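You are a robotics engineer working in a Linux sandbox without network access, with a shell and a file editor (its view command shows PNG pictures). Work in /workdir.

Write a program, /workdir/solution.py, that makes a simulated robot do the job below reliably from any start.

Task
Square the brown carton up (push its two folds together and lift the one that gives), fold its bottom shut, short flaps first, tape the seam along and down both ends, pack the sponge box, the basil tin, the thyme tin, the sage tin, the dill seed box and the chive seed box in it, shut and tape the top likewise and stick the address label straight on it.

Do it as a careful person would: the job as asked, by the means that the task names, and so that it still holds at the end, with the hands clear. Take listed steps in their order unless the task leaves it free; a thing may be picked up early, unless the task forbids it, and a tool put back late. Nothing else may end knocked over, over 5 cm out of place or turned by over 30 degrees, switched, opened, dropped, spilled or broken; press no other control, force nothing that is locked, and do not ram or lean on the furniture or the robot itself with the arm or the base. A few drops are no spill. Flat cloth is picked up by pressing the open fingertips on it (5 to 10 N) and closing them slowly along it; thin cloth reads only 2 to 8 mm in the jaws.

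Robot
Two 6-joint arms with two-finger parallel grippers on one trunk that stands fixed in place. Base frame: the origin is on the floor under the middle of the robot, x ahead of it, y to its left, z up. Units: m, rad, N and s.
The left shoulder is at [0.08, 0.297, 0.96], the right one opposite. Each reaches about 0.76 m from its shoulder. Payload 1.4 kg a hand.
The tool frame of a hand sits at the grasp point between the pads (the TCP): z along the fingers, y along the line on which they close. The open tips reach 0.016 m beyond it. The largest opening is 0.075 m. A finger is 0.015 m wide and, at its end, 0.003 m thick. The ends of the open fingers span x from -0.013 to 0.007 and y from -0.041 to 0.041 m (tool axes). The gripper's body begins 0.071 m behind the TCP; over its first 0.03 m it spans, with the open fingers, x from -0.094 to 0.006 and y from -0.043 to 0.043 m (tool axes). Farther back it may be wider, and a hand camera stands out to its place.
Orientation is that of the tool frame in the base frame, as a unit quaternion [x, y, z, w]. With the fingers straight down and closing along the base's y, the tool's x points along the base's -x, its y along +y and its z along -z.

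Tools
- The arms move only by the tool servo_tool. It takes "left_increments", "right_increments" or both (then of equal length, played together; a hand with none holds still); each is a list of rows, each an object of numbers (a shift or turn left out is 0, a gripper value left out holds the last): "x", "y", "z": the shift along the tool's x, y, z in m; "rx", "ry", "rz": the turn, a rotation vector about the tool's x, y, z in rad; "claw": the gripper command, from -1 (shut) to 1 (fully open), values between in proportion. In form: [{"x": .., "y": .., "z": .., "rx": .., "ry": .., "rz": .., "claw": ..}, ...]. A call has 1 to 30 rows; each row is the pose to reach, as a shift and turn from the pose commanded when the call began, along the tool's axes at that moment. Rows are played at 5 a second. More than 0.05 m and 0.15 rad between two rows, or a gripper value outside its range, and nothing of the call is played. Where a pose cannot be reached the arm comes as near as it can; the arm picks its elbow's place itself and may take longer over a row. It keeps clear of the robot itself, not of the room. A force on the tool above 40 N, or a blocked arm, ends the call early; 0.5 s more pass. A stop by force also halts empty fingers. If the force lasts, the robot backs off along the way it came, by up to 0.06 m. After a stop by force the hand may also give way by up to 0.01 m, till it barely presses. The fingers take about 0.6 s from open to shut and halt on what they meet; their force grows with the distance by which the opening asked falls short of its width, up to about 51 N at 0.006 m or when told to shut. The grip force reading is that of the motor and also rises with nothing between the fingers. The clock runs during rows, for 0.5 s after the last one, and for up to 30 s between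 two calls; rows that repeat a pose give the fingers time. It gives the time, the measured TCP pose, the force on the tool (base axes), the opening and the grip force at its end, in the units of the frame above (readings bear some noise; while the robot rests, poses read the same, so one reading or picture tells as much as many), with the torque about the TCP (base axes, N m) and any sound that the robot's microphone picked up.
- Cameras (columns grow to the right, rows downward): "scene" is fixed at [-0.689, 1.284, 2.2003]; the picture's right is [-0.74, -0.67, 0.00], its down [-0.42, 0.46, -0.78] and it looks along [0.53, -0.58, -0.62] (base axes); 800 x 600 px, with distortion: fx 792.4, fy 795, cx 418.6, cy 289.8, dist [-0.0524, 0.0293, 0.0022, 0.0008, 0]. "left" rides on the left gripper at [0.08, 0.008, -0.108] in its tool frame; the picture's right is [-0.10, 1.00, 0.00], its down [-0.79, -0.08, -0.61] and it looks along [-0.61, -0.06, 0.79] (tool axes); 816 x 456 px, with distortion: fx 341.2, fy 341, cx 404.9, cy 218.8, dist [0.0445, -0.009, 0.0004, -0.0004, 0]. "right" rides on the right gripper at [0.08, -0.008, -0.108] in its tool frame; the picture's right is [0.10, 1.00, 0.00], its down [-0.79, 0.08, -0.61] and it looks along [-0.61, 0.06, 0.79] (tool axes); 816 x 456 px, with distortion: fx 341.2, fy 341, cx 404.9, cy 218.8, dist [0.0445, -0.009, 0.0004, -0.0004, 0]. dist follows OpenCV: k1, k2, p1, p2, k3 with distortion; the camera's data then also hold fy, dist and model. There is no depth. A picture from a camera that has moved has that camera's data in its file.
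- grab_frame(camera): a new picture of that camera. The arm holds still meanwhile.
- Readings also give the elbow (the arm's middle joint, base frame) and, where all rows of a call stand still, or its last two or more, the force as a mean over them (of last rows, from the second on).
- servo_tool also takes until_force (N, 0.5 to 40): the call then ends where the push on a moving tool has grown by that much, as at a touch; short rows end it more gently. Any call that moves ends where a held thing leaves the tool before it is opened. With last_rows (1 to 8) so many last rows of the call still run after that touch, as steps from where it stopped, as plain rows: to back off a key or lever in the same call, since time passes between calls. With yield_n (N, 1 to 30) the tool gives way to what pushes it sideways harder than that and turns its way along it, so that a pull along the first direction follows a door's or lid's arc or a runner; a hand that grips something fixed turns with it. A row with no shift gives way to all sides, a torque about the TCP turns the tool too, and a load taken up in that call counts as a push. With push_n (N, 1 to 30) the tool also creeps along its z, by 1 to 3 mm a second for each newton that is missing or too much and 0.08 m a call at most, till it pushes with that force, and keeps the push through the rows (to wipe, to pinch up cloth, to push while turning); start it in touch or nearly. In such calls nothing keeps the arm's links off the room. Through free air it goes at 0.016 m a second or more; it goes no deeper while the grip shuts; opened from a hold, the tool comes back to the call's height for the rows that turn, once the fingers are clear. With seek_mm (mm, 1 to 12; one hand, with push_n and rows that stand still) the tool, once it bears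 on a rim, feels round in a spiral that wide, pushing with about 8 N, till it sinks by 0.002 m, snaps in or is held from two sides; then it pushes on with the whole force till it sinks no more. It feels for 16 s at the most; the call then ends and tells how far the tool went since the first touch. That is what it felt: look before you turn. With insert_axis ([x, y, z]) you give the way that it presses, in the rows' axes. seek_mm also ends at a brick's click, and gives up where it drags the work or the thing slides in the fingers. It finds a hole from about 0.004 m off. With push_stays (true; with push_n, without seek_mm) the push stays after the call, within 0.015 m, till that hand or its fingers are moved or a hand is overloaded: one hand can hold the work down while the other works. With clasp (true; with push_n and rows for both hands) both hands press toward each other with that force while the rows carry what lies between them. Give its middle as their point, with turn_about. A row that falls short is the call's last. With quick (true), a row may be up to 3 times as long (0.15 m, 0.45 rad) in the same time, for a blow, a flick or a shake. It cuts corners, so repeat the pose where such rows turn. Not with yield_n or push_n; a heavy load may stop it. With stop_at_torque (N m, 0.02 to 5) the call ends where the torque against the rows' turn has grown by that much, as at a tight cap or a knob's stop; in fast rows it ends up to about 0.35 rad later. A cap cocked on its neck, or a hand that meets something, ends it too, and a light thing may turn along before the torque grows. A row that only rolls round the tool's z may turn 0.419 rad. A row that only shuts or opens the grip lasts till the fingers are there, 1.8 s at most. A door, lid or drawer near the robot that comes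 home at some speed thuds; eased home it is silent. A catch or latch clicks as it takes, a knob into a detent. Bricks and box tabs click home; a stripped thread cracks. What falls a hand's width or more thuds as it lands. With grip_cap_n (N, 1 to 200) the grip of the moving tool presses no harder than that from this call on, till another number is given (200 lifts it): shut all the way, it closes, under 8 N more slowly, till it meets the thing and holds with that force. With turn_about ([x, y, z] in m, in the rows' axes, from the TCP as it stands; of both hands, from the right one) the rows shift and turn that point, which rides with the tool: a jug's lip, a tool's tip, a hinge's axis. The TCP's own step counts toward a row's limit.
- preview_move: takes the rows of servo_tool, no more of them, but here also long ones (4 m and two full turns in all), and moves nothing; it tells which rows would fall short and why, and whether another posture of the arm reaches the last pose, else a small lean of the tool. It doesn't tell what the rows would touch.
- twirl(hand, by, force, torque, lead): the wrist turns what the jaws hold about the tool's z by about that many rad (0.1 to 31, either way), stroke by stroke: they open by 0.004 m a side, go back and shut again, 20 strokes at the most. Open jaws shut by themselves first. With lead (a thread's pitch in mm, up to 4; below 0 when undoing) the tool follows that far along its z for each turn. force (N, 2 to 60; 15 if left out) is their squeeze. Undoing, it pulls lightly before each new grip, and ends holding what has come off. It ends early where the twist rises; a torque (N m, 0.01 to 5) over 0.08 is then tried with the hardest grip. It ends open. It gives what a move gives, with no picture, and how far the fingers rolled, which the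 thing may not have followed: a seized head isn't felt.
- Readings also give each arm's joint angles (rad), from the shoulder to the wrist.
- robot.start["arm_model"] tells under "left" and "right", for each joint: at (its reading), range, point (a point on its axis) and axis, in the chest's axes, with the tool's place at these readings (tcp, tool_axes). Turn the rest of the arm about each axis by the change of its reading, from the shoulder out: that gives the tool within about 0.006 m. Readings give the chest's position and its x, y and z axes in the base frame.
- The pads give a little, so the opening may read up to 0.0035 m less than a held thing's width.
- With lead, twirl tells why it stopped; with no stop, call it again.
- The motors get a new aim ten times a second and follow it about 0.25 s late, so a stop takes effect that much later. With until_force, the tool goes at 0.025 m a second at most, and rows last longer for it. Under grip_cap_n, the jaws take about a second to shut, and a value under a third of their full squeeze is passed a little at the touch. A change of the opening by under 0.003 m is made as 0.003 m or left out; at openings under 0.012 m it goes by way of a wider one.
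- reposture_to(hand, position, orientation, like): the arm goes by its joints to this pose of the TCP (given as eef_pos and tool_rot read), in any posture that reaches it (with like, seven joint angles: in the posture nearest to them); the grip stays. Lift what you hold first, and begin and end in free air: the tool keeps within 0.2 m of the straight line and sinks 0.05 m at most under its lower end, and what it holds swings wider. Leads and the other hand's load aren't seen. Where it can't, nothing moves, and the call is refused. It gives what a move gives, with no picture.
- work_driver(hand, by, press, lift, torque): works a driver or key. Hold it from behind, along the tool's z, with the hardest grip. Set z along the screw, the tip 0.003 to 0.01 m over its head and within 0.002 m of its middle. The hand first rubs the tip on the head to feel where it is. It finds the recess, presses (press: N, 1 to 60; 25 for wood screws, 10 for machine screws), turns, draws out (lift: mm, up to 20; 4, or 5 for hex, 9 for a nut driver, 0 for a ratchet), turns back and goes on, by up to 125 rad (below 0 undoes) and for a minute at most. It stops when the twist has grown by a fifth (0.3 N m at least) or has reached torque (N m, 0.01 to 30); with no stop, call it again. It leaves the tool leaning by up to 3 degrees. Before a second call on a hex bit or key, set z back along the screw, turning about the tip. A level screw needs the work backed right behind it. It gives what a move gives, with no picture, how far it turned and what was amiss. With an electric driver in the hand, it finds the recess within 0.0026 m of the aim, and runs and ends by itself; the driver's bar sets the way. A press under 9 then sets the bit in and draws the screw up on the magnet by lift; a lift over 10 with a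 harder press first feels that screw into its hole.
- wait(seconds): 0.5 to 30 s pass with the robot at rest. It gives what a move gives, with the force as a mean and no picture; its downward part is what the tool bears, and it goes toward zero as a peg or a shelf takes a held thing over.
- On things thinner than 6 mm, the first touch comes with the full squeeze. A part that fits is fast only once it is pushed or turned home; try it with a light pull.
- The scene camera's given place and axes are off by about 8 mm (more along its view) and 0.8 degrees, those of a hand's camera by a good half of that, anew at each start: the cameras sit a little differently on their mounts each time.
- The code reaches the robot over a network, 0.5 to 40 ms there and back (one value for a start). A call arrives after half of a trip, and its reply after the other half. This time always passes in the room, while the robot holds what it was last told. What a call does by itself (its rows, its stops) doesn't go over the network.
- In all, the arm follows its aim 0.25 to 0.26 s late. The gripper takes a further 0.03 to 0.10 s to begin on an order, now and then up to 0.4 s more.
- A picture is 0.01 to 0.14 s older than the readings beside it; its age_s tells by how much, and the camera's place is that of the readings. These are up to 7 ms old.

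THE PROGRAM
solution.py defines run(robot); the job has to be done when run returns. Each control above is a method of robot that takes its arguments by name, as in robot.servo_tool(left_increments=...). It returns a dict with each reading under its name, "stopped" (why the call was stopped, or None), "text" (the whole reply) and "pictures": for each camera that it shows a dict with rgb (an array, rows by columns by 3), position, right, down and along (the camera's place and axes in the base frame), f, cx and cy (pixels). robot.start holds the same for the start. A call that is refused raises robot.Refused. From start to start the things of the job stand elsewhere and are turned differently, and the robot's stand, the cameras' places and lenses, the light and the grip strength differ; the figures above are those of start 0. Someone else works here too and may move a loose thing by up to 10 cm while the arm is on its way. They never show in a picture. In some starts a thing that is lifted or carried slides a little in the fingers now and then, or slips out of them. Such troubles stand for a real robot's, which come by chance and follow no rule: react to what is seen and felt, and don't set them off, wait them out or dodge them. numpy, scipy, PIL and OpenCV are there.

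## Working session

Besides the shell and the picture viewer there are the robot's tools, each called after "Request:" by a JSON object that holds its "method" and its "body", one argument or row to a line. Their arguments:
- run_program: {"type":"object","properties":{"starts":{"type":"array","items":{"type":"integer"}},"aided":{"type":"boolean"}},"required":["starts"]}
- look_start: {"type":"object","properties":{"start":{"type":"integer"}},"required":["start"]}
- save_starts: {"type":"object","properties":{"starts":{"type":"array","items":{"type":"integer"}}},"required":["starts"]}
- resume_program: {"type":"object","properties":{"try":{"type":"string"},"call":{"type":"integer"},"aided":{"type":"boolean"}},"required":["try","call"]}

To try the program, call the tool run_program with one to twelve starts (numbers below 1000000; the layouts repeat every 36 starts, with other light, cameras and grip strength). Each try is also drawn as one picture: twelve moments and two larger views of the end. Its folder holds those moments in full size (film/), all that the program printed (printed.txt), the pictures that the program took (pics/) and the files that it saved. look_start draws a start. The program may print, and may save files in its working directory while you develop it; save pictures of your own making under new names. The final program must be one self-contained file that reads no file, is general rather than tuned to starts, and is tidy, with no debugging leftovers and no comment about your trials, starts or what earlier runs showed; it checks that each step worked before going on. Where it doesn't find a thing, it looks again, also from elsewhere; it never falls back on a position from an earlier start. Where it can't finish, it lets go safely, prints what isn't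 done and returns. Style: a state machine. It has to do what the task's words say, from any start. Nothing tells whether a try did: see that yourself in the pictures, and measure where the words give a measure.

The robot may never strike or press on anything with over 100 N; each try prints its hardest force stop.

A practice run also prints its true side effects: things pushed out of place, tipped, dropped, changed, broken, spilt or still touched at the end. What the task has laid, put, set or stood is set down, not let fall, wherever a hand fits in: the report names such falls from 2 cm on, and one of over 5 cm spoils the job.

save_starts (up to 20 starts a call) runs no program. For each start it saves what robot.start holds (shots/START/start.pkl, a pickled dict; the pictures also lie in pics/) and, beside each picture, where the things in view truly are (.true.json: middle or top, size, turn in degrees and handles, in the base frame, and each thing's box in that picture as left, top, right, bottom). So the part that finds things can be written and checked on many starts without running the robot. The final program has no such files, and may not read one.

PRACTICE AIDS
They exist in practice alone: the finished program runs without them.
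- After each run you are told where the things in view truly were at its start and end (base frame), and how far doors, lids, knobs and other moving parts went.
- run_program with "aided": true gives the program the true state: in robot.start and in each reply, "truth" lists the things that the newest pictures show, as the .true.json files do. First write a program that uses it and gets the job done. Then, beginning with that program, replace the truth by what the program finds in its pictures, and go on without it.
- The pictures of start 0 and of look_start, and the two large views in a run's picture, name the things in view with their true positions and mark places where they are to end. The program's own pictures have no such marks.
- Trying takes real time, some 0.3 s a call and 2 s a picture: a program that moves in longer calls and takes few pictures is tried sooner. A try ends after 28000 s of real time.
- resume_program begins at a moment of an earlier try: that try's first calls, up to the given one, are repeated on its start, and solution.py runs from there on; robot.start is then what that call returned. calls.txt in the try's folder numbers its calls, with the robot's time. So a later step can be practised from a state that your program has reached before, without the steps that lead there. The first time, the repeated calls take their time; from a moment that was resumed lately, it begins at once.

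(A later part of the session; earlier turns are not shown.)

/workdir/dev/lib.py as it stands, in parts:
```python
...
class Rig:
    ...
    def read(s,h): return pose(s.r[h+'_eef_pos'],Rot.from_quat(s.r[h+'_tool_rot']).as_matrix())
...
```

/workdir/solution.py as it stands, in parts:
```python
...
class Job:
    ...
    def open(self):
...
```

```bash
cd /workdir && sed -n 1,370p src/h_job.py
```

```text
# ------------------------------------------------------------------ the job

MOST_ATTEMPTS = 7
AJAR = rad(10)  # the opening from which a fold can be taken between the jaws


class State(Enum):
    SURVEY = 'find the things'
    OPEN = 'open the flat carton'
    SQUARE = 'square it up'
    STAND = 'stand it bottom up'
    FOLD_SHORT = 'fold the short flaps'
    FOLD_LONG = 'fold the long flaps'
    TAPE = 'tape the seam'
    CHECK_TAPE = 'see that the tape runs down both ends'
    TURN = 'turn the carton upright'
    PACK = 'pack the goods'
    RETURN_GUN = 'put the tape gun back'
    LABEL = 'stick the label on'
    DONE = 'done'


class Job:
    """Each state looks at the work and, unless it finds its step done, acts and comes round to look again."""

    def __init__(self, rig, bench, eyes):
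        self.rig, self.bench, self.eyes = rig, bench, eyes
        self.state, self.attempt = State.SURVEY, 0
        self.hold = self.in_hand = None
        self.packed, self.strips, self.tape_lacking = [], Counter(), False
        self.squeeze, self.fold_height, self.spreads = 24, -0.0005, 0

    def carry_out(self):
        """Go from state to state until the job is done or a step has failed too often."""
        visits = Counter()
        while self.state is not State.DONE:
            step = self.state, self.bench.carton and self.bench.carton.lie, len(self.packed)
            self.attempt = visits[step]
            visits[step] += 1
            if self.attempt > MOST_ATTEMPTS:
                return
            try:
                self.state = getattr(self, self.state.name.lower())()
            except Trouble as trouble:
                print(f'Trying to {self.state.value}: {trouble}.')
                if not self.recover(trouble):
                    return

    def recover(self, trouble):
        """Come clear after a step that failed, lay down what is still held, and look at what became of the carton."""
        rig = self.rig
        for _ in range(3):
            try:
                if isinstance(trouble, Slipped):
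                    self.let_go()
                for hand in HANDS:
                    rig.back_off(hand)
                if self.hold is not None:
                    self.park_gun()
                if self.in_hand:
                    self.put_ware(self.bench.wares[self.in_hand[0].name])
                if self.bench.carton:
                    self.eyes.find_carton()
                return True
            except Trouble as again:
                trouble = again
        return False

    def let_go(self):
        """What has slipped from a hand lies under it."""
        if self.hold is not None:
            self.release_gun(under(self.rig.at(RIGHT) @ inv(self.hold), GUN_HEIGHT))
        if self.in_hand:
            ware, grasp = self.in_hand
            self.release_ware(under(self.rig.at(LEFT) @ inv(grasp.tool), self.bench.wares[ware.name][2, 3]))

    def leave(self):
        """Set down what is still held, and leave the tape gun in its place and the hands clear."""
        rig = self.rig
        for hand in HANDS:
            with contextlib.suppress(Trouble):
                if len(rig.loads[hand]):
                    rig.follow(hand, raised(rig.aim[hand], -0.25), speed=0.025, until_force=12)
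        with contextlib.suppress(Trouble):
            self.let_go()
            if self.bench.gun is not None:
                self.return_gun()
        for hand in HANDS:
            with contextlib.suppress(Trouble):
                rig.travel(hand, REST[hand])

    def survey(self):
        self.eyes.survey(aside=15 * self.attempt * (-1) ** self.attempt)
        return State.OPEN

    # ---- helpers

    def commands(self, frame, touches):
        return {hand: self.rig.poised(hand, frame @ T, frame[:3, :3] @ force) for hand, (T, force) in touches.items()}

    def work(self, frame, *touches, **options):
        self.rig.move(*(self.commands(frame, touch) for touch in touches), **options)

    def reach(self, frame, touches, **openings):
        """Bring the hands through free air to these touches, and make sure that the carton is still there."""
        for hand, T in self.commands(frame, touches).items():
            self.rig.travel(hand, T, openings.get(hand, 0.0))
        self.eyes.confirm_carton(touches)

    def room(self, hand, poses, ignore, enough=0.015):
        """How freely a hand can take these poses, up to what is enough."""
        joints = [inverse(hand, T) for T in poses]
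        return min(min(enough, enough * margin / 0.15, self.rig.clearance(hand, q, 0.04, ignore)) for q, margin in joints)

    def parking(self):
        """The gun turned on its board so that the right hand can take it either way round."""
        def parked(back, turn):
            return self.bench.station @ pose((-back, 0.015, 0), Rz(rad(turn))) @ pose((-0.04, -0.012, 0))

        def worth(way):
            rooms = [self.room(RIGHT, [parked(*way) @ hold], ('gun', 'board', 'table', 'carton'), 0.03)
                     for hold in (TAPING_HOLD, *CARRYING_HOLDS)]
            return min(rooms[0], max(rooms[1:])) - 0.03 * abs(way[0] - 0.12) - 1e-4 * abs(way[1] - 60)

        return parked(*max(grid((0.12, 0.105, 0.09, 0.075), (50, 60, 70, 80)), key=worth))

    def expect(self, **changes):
        self.bench.set_carton(replace(self.bench.carton, **changes))

    def attempting(self, **changes):
        """The carton is about to be changed so, unless the step fails."""
        self.bench.set_carton(replace(self.bench.carton, **changes), self.bench.carton)

    def site(self, carton, yaws, touches, held=(), beyond=0.0, wares=()):
        """The best place for a carton, turned by one of the yaws, for these touches.

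        There is to be room for the gun held so, room beyond the carton, and room for a hand over these wares."""
        rig, yaws = self.rig, rad(yaws)
        height = 0 if carton.lie is Lie.TUBE else carton.crease[2, 3] - TABLE
        low, high = carton.bounds[0], carton.bounds[1] + X * beyond
        outline = balls(np.unique(np.r_[grid(np.linspace(low[0], high[0], 7), (low[1], high[1]), (0.004, high[2])),
                                        grid((low[0], high[0]), np.linspace(low[1], high[1], 9), (0.004, high[2]))], axis=0))
        poses = [(hand, raised(T, height), NO_LOAD, len(touch) > 1 and hand == [*touch][-1])
                 for touch in touches for hand, (T, _) in touch.items()]
        poses += [(RIGHT, raised(G, height) @ TAPING_HOLD, carried(inv(TAPING_HOLD), GUN_SHAPE), True) for G in held]
        things = rig.around(('carton', 'table'))
        others = rig.around(('carton', 'table', 'gun')) if held else things
        things = things + list(gun_boxes(self.parking).values())

        def worth(place):
            ring = carried(place, outline)
            rooms = [rig.gaps(ring, things).min(), self.bench.on_the_table(ring) + 0.05]
            if min(rooms) < 0.002:
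                return min(rooms) - 1
            rooms += [norm(ring[:, :2] - self.bench.wares[ware.name][:2, 3], axis=1).min() - 0.055 for ware in wares]
            arms = {}
            for hand, T, load, paired in poses:
                q, margin = inverse(hand, place @ T)
                if margin < -0.4:
                    return margin
                arms[hand] = rig.shape(hand, q, 0.0)
                rooms += [0.1 * margin, rig.gaps(np.r_[arms[hand], carried(place @ T, load)], others).min()]
                if paired:
                    rooms.append(between(arms[LEFT], arms[RIGHT]) - 0.008 * (not held))
            rooms = np.minimum(rooms, 0.02)
            return rooms.min() + rooms.mean() - 0.01 * norm(apart(place, carton.place) * vec(1, 0.1))

        if min(yaws) - 0.1 < yaw_of(carton.place) < max(yaws) + 0.1:
            staying = worth(carton.place) + 0.008
        else:
            staying = -np.inf
        if staying > 0.04:
            return carton.place
        places = grid(np.arange(0.32, 0.58, 0.03), np.arange(-0.18, 0.23, 0.03), yaws)
        x, y, yaw = max(places, key=lambda place: worth(standing_at(*place)))
        best = max((standing_at(x + dx, y + dy, yaw) for dx, dy in grid(*[(-0.012, 0, 0.012)] * 2)), key=worth)
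        return carton.place if staying >= worth(best) else best

    def shove(self, goal):
        """Slide the standing carton between the fingertips to another place; false if it is there already."""
        carton = self.bench.carton
        if goal is carton.place:
            return False
        start, end = carton.crease, replace(carton, place=goal).crease
        self.reach(start, at_ends(0.025, height=0.005))
        self.work(start, at_ends(force=3), speed=0.04, dwell=1)
        self.attempting(place=goal)
        self.rig.move(*(self.commands(blend(start, end, t), at_ends(force=3)) for t in np.linspace(0, 1, 7)[1:]),
                      speed=0.05, turn=0.25, dwell=2)
        self.work(end, at_ends(0.025, height=0.005), speed=0.05)
        return True

    def settle(self, yaws, touches, **needs):
        """Bring the standing carton to where these touches can be made; gives the frame of its upper crease."""
        for _ in range(3):
            goal = self.site(self.bench.carton, yaws, touches, **needs)
            if not self.shove(goal) or all(vec(*apart(self.eyes.find_carton().place, goal)) < (0.02, rad(8))):
                break
        return self.bench.carton.crease

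    def come_over(self, hand, place, grasp, opening, find, heights):
        """Bring a hand down over a thing by steps, following it if it is moved a little; gives the thing's place."""
        rig = self.rig
        for _ in range(4):
            start = place
            rig.travel(hand, raised(place @ grasp, heights[0]), opening, dwell=1)
            for height in heights:
                if height != heights[0]:
                    rig.follow(hand, raised(place @ grasp, height), speed=0.06, dwell=1)
                hover, place = rig.aim[hand], find()
                if any(vec(*apart(start, place)) > (0.015, 0.2)):
                    break
                if apart(hover, rig.aim[hand])[0] > 0.01:
                    rig.travel(hand, raised(place @ grasp, heights[0]), opening, dwell=1)
                    return place
            else:
                return place
            if any(vec(*apart(start, place)) > (0.03, 0.3)):
                raise Trouble('what the hand is to take has been moved')
        raise Trouble('the hand did not come over what it is to take')

    # ---- squaring and standing up

    def open(self):
        tube = self.eyes.find_carton()
        if tube.opening > AJAR:
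            return State.SQUARE
        goal = self.site(tube, (-10, 0, 10), SQUARING)
        if any(vec(*apart(goal, tube.place)) > (0.015, rad(12))):
            self.drag(goal)
        self.break_open(self.bench.carton.place)
        return State.OPEN

    def drag(self, goal):
        start = self.bench.carton.place
        self.reach(start, on_flat(0.05))
        self.work(start, on_flat(0.006), on_flat(0, 5), speed=0.06, dwell=2)
        self.attempting(place=goal)
        self.rig.move(*(self.commands(blend(start, goal, t), on_flat(0, 5)) for t in (0.33, 0.67, 1)),
                      speed=0.04, turn=0.2, dwell=2)
        self.work(goal, on_flat(0.05))
        self.eyes.find_carton()

    def feel_table(self, C, hands):
        """How much higher than reckoned each of these hands finds the table, beside the flat carton's folds."""
        touches = {hand: at_folds(0, gap=0.012)[hand][0] for hand in hands}
        self.work(C, {hand: (raised(T, -apply(T, FINGERTIP)[2] - 0.003), -3 * Z) for hand, T in touches.items()}, speed=0.04, dwell=2)
        return Counter({hand: self.rig.tip(hand)[2] - TABLE - 0.0007 for hand in hands})

    def break_open(self, C):
        """Push the folds together and lift the one that gives, till the creases take a set."""
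        rig, squeeze = self.rig, self.squeeze
        self.reach(C, at_folds(0, gap=0.012, height=0.05))
        table = self.feel_table(C, HANDS)
        table[RIGHT] += self.fold_height

        def folds(angle, *how, **where):
            return lifted(at_folds(rad(angle), *how, **where), table)

        self.work(C, folds(0, gap=0.012, height=0.002), folds(0, gap=0.002, height=0.001), speed=0.04, dwell=1)
        self.work(C, folds(0, gap=-0.003, height=0.0005), folds(0, 3, -0.003), folds(0, 5), speed=0.025, dwell=1)
        table[RIGHT] += 0.8 * (apply(C @ folds(0)[RIGHT][0], FINGERTIP) - rig.tip(RIGHT))[2]
        self.work(C, folds(0, 5), folds(0, 8), speed=0.025, dwell=1)
        self.work(C, folds(2.5, 12), folds(3.5, 15), folds(6, squeeze - 3), speed=0.03, dwell=3)
        if norm(rig.tip(LEFT) - rig.tip(RIGHT)) < 0.335:
            self.work(C, folds(6, 11), folds(3, 6), folds(0), at_folds(0, gap=0.012, height=0.02), speed=0.04)
            self.fold_height -= 0.001
            raise Trouble('a finger slipped over a fold')
        self.attempting(opening=rad(15))
        self.squeeze, self.fold_height = min(squeeze + 2, 28), self.fold_height + 0.0005
        self.work(C, folds(11, squeeze), folds(18, squeeze), folds(26, squeeze - 3), folds(36, squeeze - 7), folds(46, 12), speed=0.04)
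        rig.wait(5)
        self.work(C, folds(36, 8), folds(24, 5), folds(12, 2), folds(12, gap=0.015, height=0.01), folds(12, gap=0.015, height=0.07), speed=0.04)

    def square(self):
        """Push the tube upright, where there is room for it, and lay it over the other way so that it springs back to square."""
        tube = self.bench.carton
        C, start = tube.place, deg(tube.opening)
        if not AJAR < tube.opening < rad(72):
            return State.OPEN if tube.opening <= AJAR else State.STAND
        goal = self.site(replace(tube, place=C @ pose(-0.12 * Y), opening=rad(150)), (-10, 0, 10), SQUARED)
        self.reach(C, caging(tube.opening, gap=0.014, height=0.04), right=CAGE)
        table = self.feel_table(C, [LEFT])

        def folds(angle, *how, **where):
            return lifted(caging(rad(angle), *how, **where), table)

        self.work(C, folds(start, gap=0.012, height=0.003), folds(start, gap=-0.002, height=0.001), folds(start, 5), speed=0.03, dwell=1)
        self.bench.set_carton(replace(tube, place=goal, opening=rad(85)), replace(tube, place=goal, opening=rad(45)), tube)
        easing = ((22, 17, 0), (33, 14, 0), (45, 11, 0), (55, 9, 0.15), (65, 7, 0.4), (78, 5.5, 1))
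        self.rig.move(*(self.commands(blend(C, goal, part), folds(angle, force, height=0.0015 * (part > 0)))
                        for angle, force, part in easing if angle > start), speed=0.04, turn=0.3, dwell=2)
        self.lay_over(goal @ pose(Y * np.clip(apply(inv(goal), self.rig.tip(LEFT))[1] - 0.112, -0.01, 0.02)), table)
        self.eyes.find_carton()
        return State.SQUARE

    def lay_over(self, C, table):
        """The left hand keeps the tube from sliding as long as there is room for it; then the right one presses the tube down."""
        def over(angle, inward=0.0, down=0.0, **where):
            return over_fold(rad(angle), vec(0, inward, -down), **where)

        def stop(angle, force=0.0, gap=0.0, height=0.001):
            return lifted({LEFT: at_folds(rad(angle), force, gap, height)[LEFT]}, table)

        self.work(C, over(90, 4, 5) | stop(90, 3), over(102, 3, 9) | stop(102, 2), over(113, 2, 12) | stop(113), speed=0.04, dwell=2)
        self.work(C, stop(113, 0, 0.05, 0.03), stop(113, 0, 0.14, 0.11), stop(0, 0, 0.24, 0.2))
        self.work(C, over(122, 0, 12), over(131, 0, 10), over(139, 0, 8), speed=0.04, dwell=10)
        self.work(C, *(over(angle, gap=0.003) for angle in (130, 118, 105, 90)), over(88, gap=0.02, height=0.04), speed=0.05)

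    def stand(self):
        rig, carton = self.rig, self.bench.carton
        if carton.lie is Lie.BOTTOM_UP:
            return State.FOLD_SHORT
        lying = carton.place @ pose(-Y * 0.076 * np.cos(carton.opening))
        goal = self.site(replace(carton, lie=Lie.BOTTOM_UP), FOLDING_YAWS, FOLDING)

        def worth(way):
            reach, tip, pinch, turn = flipping(*way, lying, goal)
            return self.room(way[0], reach + tip + turn, ('carton',)) - 0.01 * way[1]

        hand, slant = max(itertools.product(HANDS, rad((30, 45, 60))), key=worth)
        reach, tip, pinch, turn = flipping(hand, slant, lying, goal)
        rig.travel(OTHER[hand], REST[OTHER[hand]])
        rig.travel(hand, reach[0], 0.04)
        self.eyes.confirm_carton([hand])
        self.attempting(place=goal, lie=Lie.BOTTOM_UP)
        try:
            rig.follow(hand, reach[1], *tip, speed=0.05)
            rig.follow(hand, pinch, speed=0.03, opening={hand: 0}, dwell=3, grip_cap_n=200)
            rig.follow(hand, *turn, speed=0.08, dwell=1)
            rig.follow(hand, raised(turn[-1], -0.028), speed=0.03, dwell=1)
        finally:
            rig.grip(hand, 0.04)
            rig.follow(hand, rig.aim[hand] @ pose(-Z * 0.05))
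        self.eyes.find_carton()
        return State.STAND

    # ---- folding

    def spread(self, B):
        """Bend the long flaps out a little: leaning in, they would bar the way of the short ones."""
        self.reach(B, spreading(-0.018, 0.04))
        self.work(B, spreading(-0.018), speed=0.05)
        self.work(B, spreading(0), spreading(min(0.009 + 0.002 * self.spreads, 0.015), force=3.5), speed=0.02, dwell=10)
        self.work(B, spreading(-0.015), spreading(-0.015, 0.04), speed=0.04)
        self.spreads += 1
        self.eyes.find_carton()

    def fold_short(self):
        flaps = self.bench.carton.flaps
        if flaps[1::2].min() > rad(78):
            return State.FOLD_LONG
        B = self.settle(FOLDING_YAWS, FOLDING)
        if flaps[::2].max() > rad(3) or self.bench.carton.lie is Lie.UPRIGHT or self.attempt:
            self.spread(B)
            B = self.settle(FOLDING_YAWS, FOLDING)
        self.reach(B, on_short_flaps(0, gap=0.025))
        self.work(B, *(on_short_flaps(a, 4) for a in rad(np.linspace(0, 160, 17))), speed=0.06)
        self.rig.wait(8)
        self.work(B, *(on_short_flaps(a) for a in rad(np.linspace(160, 60, 11))), on_short_flaps(rad(60), gap=0.03), speed=0.06)
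        self.expect(flaps=rad((0, 86, 0, 86)))
        self.eyes.find_carton()
        return State.FOLD_SHORT

    def fold_long(self):
        """Fold one long flap down, the near one first, while the other hand keeps the carton from sliding."""
        flaps = self.bench.carton.flaps.copy()
        far, near = flaps[::2] > rad(40)
        if far and near:
```

```bash
cd /workdir && sed -n 371,720p src/h_job.py
```

```text
            return State.TAPE
        B = self.settle(FOLDING_YAWS, FOLDING)
        hand, other = HANDS if near else HANDS[::-1]
        stop = -0.015 if far or near else 0.035

        def folding(angle, pressed=True):
            radius = 0.061 - angle / 9000
            push = 4.4 * min(1, angle / 12) * vec(np.cos(rad(angle)), 0, -np.sin(rad(angle)) - 0.3) * pressed
            return {hand: on_long_flap(hand, rad(angle), radius, -8 * Z if angle == 90 and pressed else push),
                    other: on_long_flap(other, rad(1.6 * push[0]) * (stop > 0), stop, push * X, gap=0.002 * (angle == 90))}

        clear = on_long_flap(other, 0, max(stop, 0.01), gap=0.022)
        self.reach(B, {other: clear, hand: on_long_flap(hand, 0, 0.061, gap=0.022)})
        self.work(B, {other: on_long_flap(other, 0, stop, gap=0.015)})
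        self.work(B, *map(folding, (0, 6, 12, 20, 30, 45, 60, 75, 88, 90)), speed=0.03)
        self.rig.wait(7)
        self.work(B, *({hand: folding(angle, False)[hand]} for angle in (80, 65, 50, 35, 20)),
                  {other: clear, hand: on_long_flap(hand, rad(15), 0.075, gap=0.02)}, {other: (raised(clear[0], 0.06), NO_FORCE)}, speed=0.06)
        flaps[0 if near else 2] = SPRUNG[0]
        self.expect(flaps=flaps)
        self.eyes.find_carton()
        return State.FOLD_LONG

    # ---- taping

    def take_gun(self, hold):
        rig = self.rig
        G = self.come_over(RIGHT, self.bench.gun, hold, 0.05, self.eyes.find_gun, (0.07, 0.045))
        rig.follow(RIGHT, raised(G @ hold, 0.04), G @ hold, speed=0.05, dwell=1)
        rig.grip(RIGHT, 0)
        if abs(rig.width(RIGHT) - HANDLE_WIDTH) > 0.005:
            rig.grip(RIGHT, 0.05)
            raise Trouble('the hand missed the tape gun')
        self.hold, rig.loads[RIGHT] = hold, carried(inv(hold), GUN_SHAPE)
        self.bench.set_gun(None)
        return G

    def put_gun(self, G):
        """Lower the gun till it stands, which is sooner if it has slid in the fingers."""
        with contextlib.suppress(Trouble):
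            self.rig.follow(RIGHT, bearing(raised(G, 0.003), self.hold), G @ self.hold, speed=0.025, dwell=1, until_force=18)
        self.release_gun(G)

    def release_gun(self, G):
        self.hold, self.rig.loads[RIGHT] = None, NO_LOAD
        self.bench.set_gun(G)
        self.rig.grip(RIGHT, 0.05)
        self.rig.follow(RIGHT, raised(self.rig.aim[RIGHT], 0.07))
        self.eyes.find_gun()

    def park_gun(self):
        self.rig.travel(RIGHT, bearing(raised(self.parking, 0.05), self.hold), speed=0.15)
        self.put_gun(self.parking)

    def move_gun(self, goal):
        """Carry the gun low over its board to another place on it."""
        way = [raised(blend(self.bench.gun, goal, t), height) for t in (0, 0.5, 1) for height in (0, 0.04)]
        start = self.take_gun(max(CARRYING_HOLDS, key=lambda hold: self.room(RIGHT, [G @ hold for G in way], ('gun', 'board'))))
        self.rig.follow(RIGHT, *(bearing(raised(blend(start, goal, t), 0.03), self.hold) for t in np.linspace(0, 1, 5)), speed=0.07)
        self.put_gun(goal)

    def tape(self):
        rig, bench = self.rig, self.bench
        if bench.carton.shut and not self.tape_lacking:
            return State.CHECK_TAPE
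        if any(vec(*apart(bench.gun, self.parking)) > (0.04, rad(20))):
            self.move_gun(self.parking)
        B = self.settle((48, 56, 64), [astride(), on_corner()], held=TAPING)
        G = self.take_gun(TAPING_HOLD)
        rig.follow(RIGHT, bearing(raised(G, 0.06), self.hold), speed=0.08)
        rig.travel(RIGHT, bearing(B @ on_seam(-0.16, 0.03), self.hold), speed=0.15)
        self.reach(B, astride(0.09), left=0.055)
        self.hold = self.eyes.find_hold(self.hold, trusting=self.attempt > 1)
        rig.loads[RIGHT] = carried(inv(self.hold), GUN_SHAPE)
        self.strips[bench.carton.lie] += 1
        self.tape_lacking = False
        self.lay_tape(B)
        rig.travel(LEFT, REST[LEFT])
        self.park_gun()
        self.eyes.find_carton()
        return State.CHECK_TAPE

    def check_tape(self):
        lie = self.bench.carton.lie
        if not self.bench.carton.shut:
            return State.FOLD_LONG
        if lie is Lie.BOTTOM_UP:
            self.settle(TURNING_YAWS, TURNING, beyond=0.05)
        else:
            self.settle(LABELLING_YAWS, LABELLING)
        if self.eyes.sees_bare_end():
            self.tape_lacking = self.strips[lie] < 2
            if self.tape_lacking:
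                return State.TAPE
            print('The tape may not run down both ends.')
        return State.TURN if lie is Lie.BOTTOM_UP else State.RETURN_GUN

    def lay_tape(self, B):
        """Roll the tape up one short wall, along the seam and down the other, then cut it."""
        rig, lead = self.rig, np.zeros(3)

        def gun(along, height, lean=0, push=NO_FORCE):
            command = bearing(B @ on_seam(along, height, lean), self.hold, B[:3, :3] @ push)
            return {RIGHT: shifted(command, B[:3, :3] @ (lead * (push == 0)))}

        def roll(along, height, lean=0, push=NO_FORCE, speed=0.04, within=0.004):
            """The tape holds the soft arm back, so the command leads by as much as the roller is seen to lag."""
            for _ in range(4):
                rig.move(gun(along, height, lean, push), speed=speed, turn=0.3, dwell=1)
                miss = vec(0, along, height + 0.003) - apply(inv(B) @ rig.at(RIGHT) @ inv(self.hold), ROLLER)
                if push.any():
                    miss *= (push == 0) * (0, 1, 1)
                if norm(miss) < within:
                    return
                lead[:] = np.clip(lead + 0.8 * miss, -0.025, 0.025)

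        def left(touch):
            return self.commands(B, touch)

        roll(-0.16, -0.055, speed=0.08)
        self.work(B, astride(0.06), astride(0.01), astride(force=-20 * Z), speed=0.05, dwell=2)
        self.expect(flaps=rad([90] * 4))
        rig.move(gun(-0.14, -0.06), gun(-0.125, -0.06, 0, 6.5 * Y) | left(astride(force=-20 * Z - 4 * Y)), speed=0.04, dwell=2)
        roll(-0.125, -0.012, 0, 6.5 * Y, speed=0.03)
        rig.move(gun(-0.128, -0.006) | left(astride(force=-20 * Z)), speed=0.04)
        roll(-0.128, 0.017)
        roll(-0.104, 0.017)
        lead[2] = 0
        rig.move(gun(-0.102, 0.0115, 0, -7 * Z), speed=0.04, dwell=1)
        roll(-0.055, 0.0115, 0, -7 * Z, speed=0.03, within=0.01)
        self.work(B, astride(0.06), speed=0.06)
        rig.travel(LEFT, left(on_corner(0.025))[LEFT], 0)
        self.work(B, on_corner(force=2), on_corner(force=20), speed=0.06, dwell=2)
        rig.move(gun(0.03, 0.0115, 26, -7 * Z), speed=0.05, turn=0.3)
        roll(0.105, 0.0115, 52, -7 * Z, speed=0.05)
        rig.move(gun(0.11, 0.014, 52), speed=0.04)
        roll(0.135, 0.013, 52)
        rig.move(gun(0.148, -0.005, 52), gun(0.148, -0.018, 52), speed=0.04, dwell=1)
        roll(0.134, -0.02, 52, within=0.003)
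        lead[1] = 0
        for height in -0.021, -0.06:
            rig.move(gun(0.125, height, 52, -5.5 * Y), speed=0.03, dwell=2)
        for lean in (40, 33):
            rig.move(gun(0.125, -0.06, lean, -5.5 * Y), speed=0.04, turn=0.25, dwell=2)
        lead[:] = 0
        rig.move(gun(0.135, -0.06, 36), gun(0.155, -0.04, 40), speed=0.05)
        self.work(B, on_corner(force=2), speed=0.05, dwell=1)
        rig.move(gun(0.15, 0.035, 45) | left(on_corner(0.04)), gun(0.03, 0.045, 26), gun(-0.08, 0.05), speed=0.09)

    def return_gun(self):
        distance, angle = apart(self.bench.gun, self.bench.station)
        if distance < 0.02 and angle < rad(12):
            return State.LABEL
        self.move_gun(self.bench.station)
        return State.RETURN_GUN

    # ---- turning over and packing

    def turn(self):
        carton = self.bench.carton
        if carton.lie is Lie.UPRIGHT:
            return State.PACK
        if carton.lie is Lie.BOTTOM_UP:
            self.settle(TURNING_YAWS, TURNING, beyond=0.05)
            self.swing(FIRST_QUARTER, Lie.ON_SIDE)
        else:
            self.swing(SECOND_QUARTER, Lie.UPRIGHT)
        return State.TURN

    def swing(self, way, lie):
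        """Lift the carton between the fingertips, tilt it, and roll it on to a quarter turn."""
        C = self.bench.carton.place
        held = [on_axle(*stop, force=8) for stop in way]
        self.reach(C, on_axle(*way[0], gap=0.02))
        self.attempting(place=C @ pose(X * way[-1][0]), lie=lie, flaps=np.zeros(4))
        self.work(C, held[0], speed=0.05, dwell=1)
        self.work(C, *held[1:4], speed=0.04, turn=0.3, dwell=2)
        self.work(C, *held[4:], speed=0.04, dwell=2)
        self.work(C, on_axle(*way[-1], gap=0.02), speed=0.05)
        self.eyes.find_carton()

    def pack(self):
        waiting = [ware for ware in WARES if ware not in self.packed]
        if not waiting:
            return State.FOLD_SHORT
        if not self.packed and self.bench.carton.flaps[::2].max() > rad(9):
            self.spread(self.settle(FOLDING_YAWS, FOLDING))
        if not self.packed or self.attempt:
            self.settle((-35, -20, -5), PACKING, wares=waiting)
        self.rig.travel(RIGHT, REST[RIGHT])
        if not self.packed or self.attempt:
            self.eyes.find_wares(waiting)
        ware = waiting[0]
        grasp, easy = self.choose(ware, grasps(ware, stowing=True))
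        if easy or self.attempt > 4:
            self.pick(ware, grasp)
            self.stow(ware, grasp.lean)
            self.eyes.find_carton()
        else:
            self.pick(ware, self.choose(ware, grasps(ware, stowing=False))[0])
            self.put_ware(self.free_spot())
        return State.PACK

    def choose(self, ware, ways):
        """The best of some grasps, and whether it is within easy reach and leaves the fingers room."""
        def judged(grasp):
            T = self.bench.wares[ware.name] @ grasp.tool
            q = inverse(LEFT, T)[0]
            margin = min(self.rig.margin(LEFT, raised(T, height)) for height in (0, 0.06))
            room = self.rig.clearance(LEFT, q, grasp.opening, ('table', 'tray', ware.name))
            return 3 * min(margin, 0.15) + 40 * min(room, 0.012) - 0.02 * abs(q[5]) - grasp.cost, grasp, min(margin, room) > 0

        return max(map(judged, ways), key=lambda verdict: (verdict[2], verdict[0]))[1:]

    def pick(self, ware, grasp):
        """Take a ware by its top with the left hand."""
        rig = self.rig
        place = self.come_over(LEFT, self.bench.wares[ware.name], grasp.tool, grasp.opening, lambda: self.eyes.find_ware(ware), (0.06, 0.03))
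        T = place @ grasp.tool
        rig.follow(LEFT, raised(T, 0.027), T, speed=0.05, dwell=1)
        rig.grip(LEFT, 0, force=15)
        if abs(rig.width(LEFT) - grasp.width) > 0.005:
            rig.grip(LEFT, grasp.opening)
            raise Trouble(f'the hand missed the {ware.name}')
        self.in_hand, rig.loads[LEFT] = (ware, grasp), balls(inv(grasp.tool)[:3, 3], ware.size[2] / 2 + 0.005)
        self.bench.forget(ware.name)
        rig.follow(LEFT, raised(T, 0.06))

    def free_spot(self):
        """Where the ware in the hand can be set down within easy reach, clear of all else and of the tray's rim."""
        rig, bench, (ware, grasp) = self.rig, self.bench, self.in_hand
        things, radius = rig.around(('table', 'tray')), norm(ware.size[:2]) / 2

        def judged(spot):
            rim = box_distance(spot[None], bench.tray, TRAY + Z)[0]
            place = standing_at(*spot[:2], yaw_of(bench.wares[ware.name]), (TRAY_TOP if rim < 0 else TABLE) + ware.size[2] / 2)
            T, ball = place @ grasp.tool, balls(place[:3, 3], radius)
            rooms = np.minimum([rig.gaps(ball, things)[0] - 0.015, abs(rim) - radius + 0.025, bench.on_the_table(ball) + 0.03,
                                0.1 * rig.margin(LEFT, T), 0.48 - norm((spot - shoulder(LEFT))[:2]),
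                                rig.clearance(LEFT, inverse(LEFT, T)[0], grasp.opening, ('table', 'tray'))], 0.025)
            return rooms.min() + rooms.mean() - 0.01 * apart(T, rig.aim[LEFT])[0], place

        return max(map(judged, grid(np.arange(0.3, 0.53, 0.02), np.arange(-0.08, 0.58, 0.02), [TABLE])), key=lambda verdict: verdict[0])[1]

    def put_ware(self, place):
        T = place @ self.in_hand[1].tool
        self.rig.travel(LEFT, raised(T, 0.06))
        self.rig.follow(LEFT, raised(T, 0.002), speed=0.05, dwell=1)
        self.release_ware(place)

    def release_ware(self, place):
        (ware, grasp), self.in_hand, self.rig.loads[LEFT] = self.in_hand, None, NO_LOAD
        self.bench.set_ware(ware, place)
        self.rig.grip(LEFT, grasp.opening)
        self.rig.follow(LEFT, raised(self.rig.aim[LEFT], 0.05))

    def stow(self, ware, lean):
        rig, floor = self.rig, raised(self.bench.carton.place, 0.008)
        boxes, held = shaft(floor) + rig.around(('carton', 'table')), inv(on_ware(ware, lean))

        def fitted(across, along, height, room, hold):
            T = floor @ in_carton(ware, lean, across, along, height)
            T = rig.eased(LEFT, T, held[:3, 3], boxes, ware.size[1] + 0.006, room, hold)
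            thing = inv(floor) @ T @ held
            return raised(T, height + abs(thing[2, :3]) @ ware.size / 2 - thing[2, 3])

        over = 0.006 + max(other.base + other.size[2] for other in self.packed or [ware])
        way = [fitted(0, 0.023, height, 0.012, 0.3) for height in (0.19, 0.14, 0.11, over + 0.015)]
        down = [fitted(ware.across, ware.along, over, 0.005, 1), fitted(ware.across, ware.along, ware.base + 0.003, 0.005, 2)]
        rig.travel(LEFT, way[0], dwell=1)
        self.eyes.confirm_carton(HANDS)
        try:
            rig.follow(LEFT, *way[1:], speed=0.08)
            rig.follow(LEFT, *down, speed=0.04, dwell=1)
            self.count_packed()
            rig.grip(LEFT, ware.size[1] + 0.008)
            rig.follow(LEFT, raised(down[-1], max(0.03, over - ware.base)), way[-1], speed=0.05)
            if ware is WARES[0]:
                rig.grip(LEFT, 0)
                rig.follow(LEFT, *(rig.eased(LEFT, floor @ T, FINGERTIP, boxes, 0.0, 0.005, 2) for T in MAKING_ROOM), speed=0.04)
        except Slipped:
            self.count_packed()
        finally:
            rig.follow(LEFT, *(T for T in way[2:0:-1] if T[2, 3] > rig.aim[LEFT][2, 3]), way[0])

    def count_packed(self):
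        self.packed.append(self.in_hand[0])
        self.in_hand, self.rig.loads[LEFT] = None, NO_LOAD

    # ---- labelling

    def label(self):
        rig = self.rig
        if self.eyes.sees_label_on_carton():
            return State.DONE
        self.settle(LABELLING_YAWS, LABELLING)
        L = self.eyes.find_label()
        rig.travel(RIGHT, L @ on_label(-0.03, 0.06), 0.024)
        rig.follow(RIGHT, L @ on_label(-0.03, 0.004), L @ on_label(), speed=0.04, dwell=1)
        rig.follow(RIGHT, L @ on_label(0.003, 0.009), speed=0.02, dwell=2, opening={RIGHT: 0.01})
        rig.follow(RIGHT, L @ on_label(0.005, 0.012), speed=0.02, dwell=1)
        with contextlib.suppress(Trouble):  # the pinch that frees the label may jolt the hand enough to stop it
            rig.grip(RIGHT, 0, force=20)
        rig.follow(RIGHT, L @ on_label(0.008, 0.035), L @ on_label(0.02, 0.07), L @ on_label(0.02, 0.15), speed=0.04, opening={RIGHT: 0})
        self.lay_label()
        self.eyes.find_carton()
        return State.LABEL

    def lay_label(self):
        """Set the hanging end down, lay the rest after it, and hold it down while the jaws let go."""
        rig = self.rig
        with contextlib.suppress(Trouble):
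            self.reach(self.bench.carton.crease, smoothing(0.13, 0.06))
        B = self.bench.carton.crease
        rig.follow(RIGHT, B @ unrolling(52, 0.065), speed=0.1)
        rig.follow(RIGHT, B @ unrolling(52, 0.035), speed=0.06, dwell=3)
        B = B @ self.eyes.find_hanging_label(B)
        rig.follow(RIGHT, B @ unrolling(52, 0.02), *(B @ unrolling(slope) for slope in (52, 42, 30, 20, 10, 2)), speed=0.035, dwell=1)
        self.dab(B, np.linspace(0.048, -0.005, 5))
        rig.follow(RIGHT, B @ unrolling(2, 0.004), opening={RIGHT: 0.01}, dwell=3)
        rig.follow(RIGHT, B @ pose(-0.04 * Y) @ unrolling(2, 0.004), speed=0.03)
        rig.follow(RIGHT, B @ pose(-0.1 * Y) @ unrolling(2, 0.04))
        self.dab(B, np.linspace(-0.005, -0.05, 5))
        self.work(B, smoothing(-0.05, 0.05), speed=0.06)

    def dab(self, B, places):
        """Press the label down at these places along it; a stroke would drag the carton."""
        for before, along in zip(np.r_[places[0], places], places):
            self.work(B, smoothing(before, 0.008), smoothing(along, 0.008), smoothing(along, force=3.5), speed=0.06, dwell=2)


def run(robot):
    rig = Rig(robot)
    bench = Bench(rig)
    job = Job(rig, bench, Eyes(rig, bench))
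    job.carry_out()
    job.leave()
    if job.state is not State.DONE:
        left_out = ', '.join(ware.name for ware in WARES if ware not in job.packed) or 'nothing'
        print(f'Not done: {job.state.value}, and all that follows it. Not packed: {left_out}.')
```

```bash
cd /workdir && cat src/[a-z]_*.py > solution.py && python3 -c "import ast;ast.parse(open('solution.py').read());print('ok')" && grep -n "truth\|open(\|pickle\|imwrite" solution.py; wc solution.py
```

```text
ok
1970:    def open(self):
1977:        self.break_open(self.bench.carton.place)
1996:    def break_open(self, C):
  2455  14743 121513 solution.py
```

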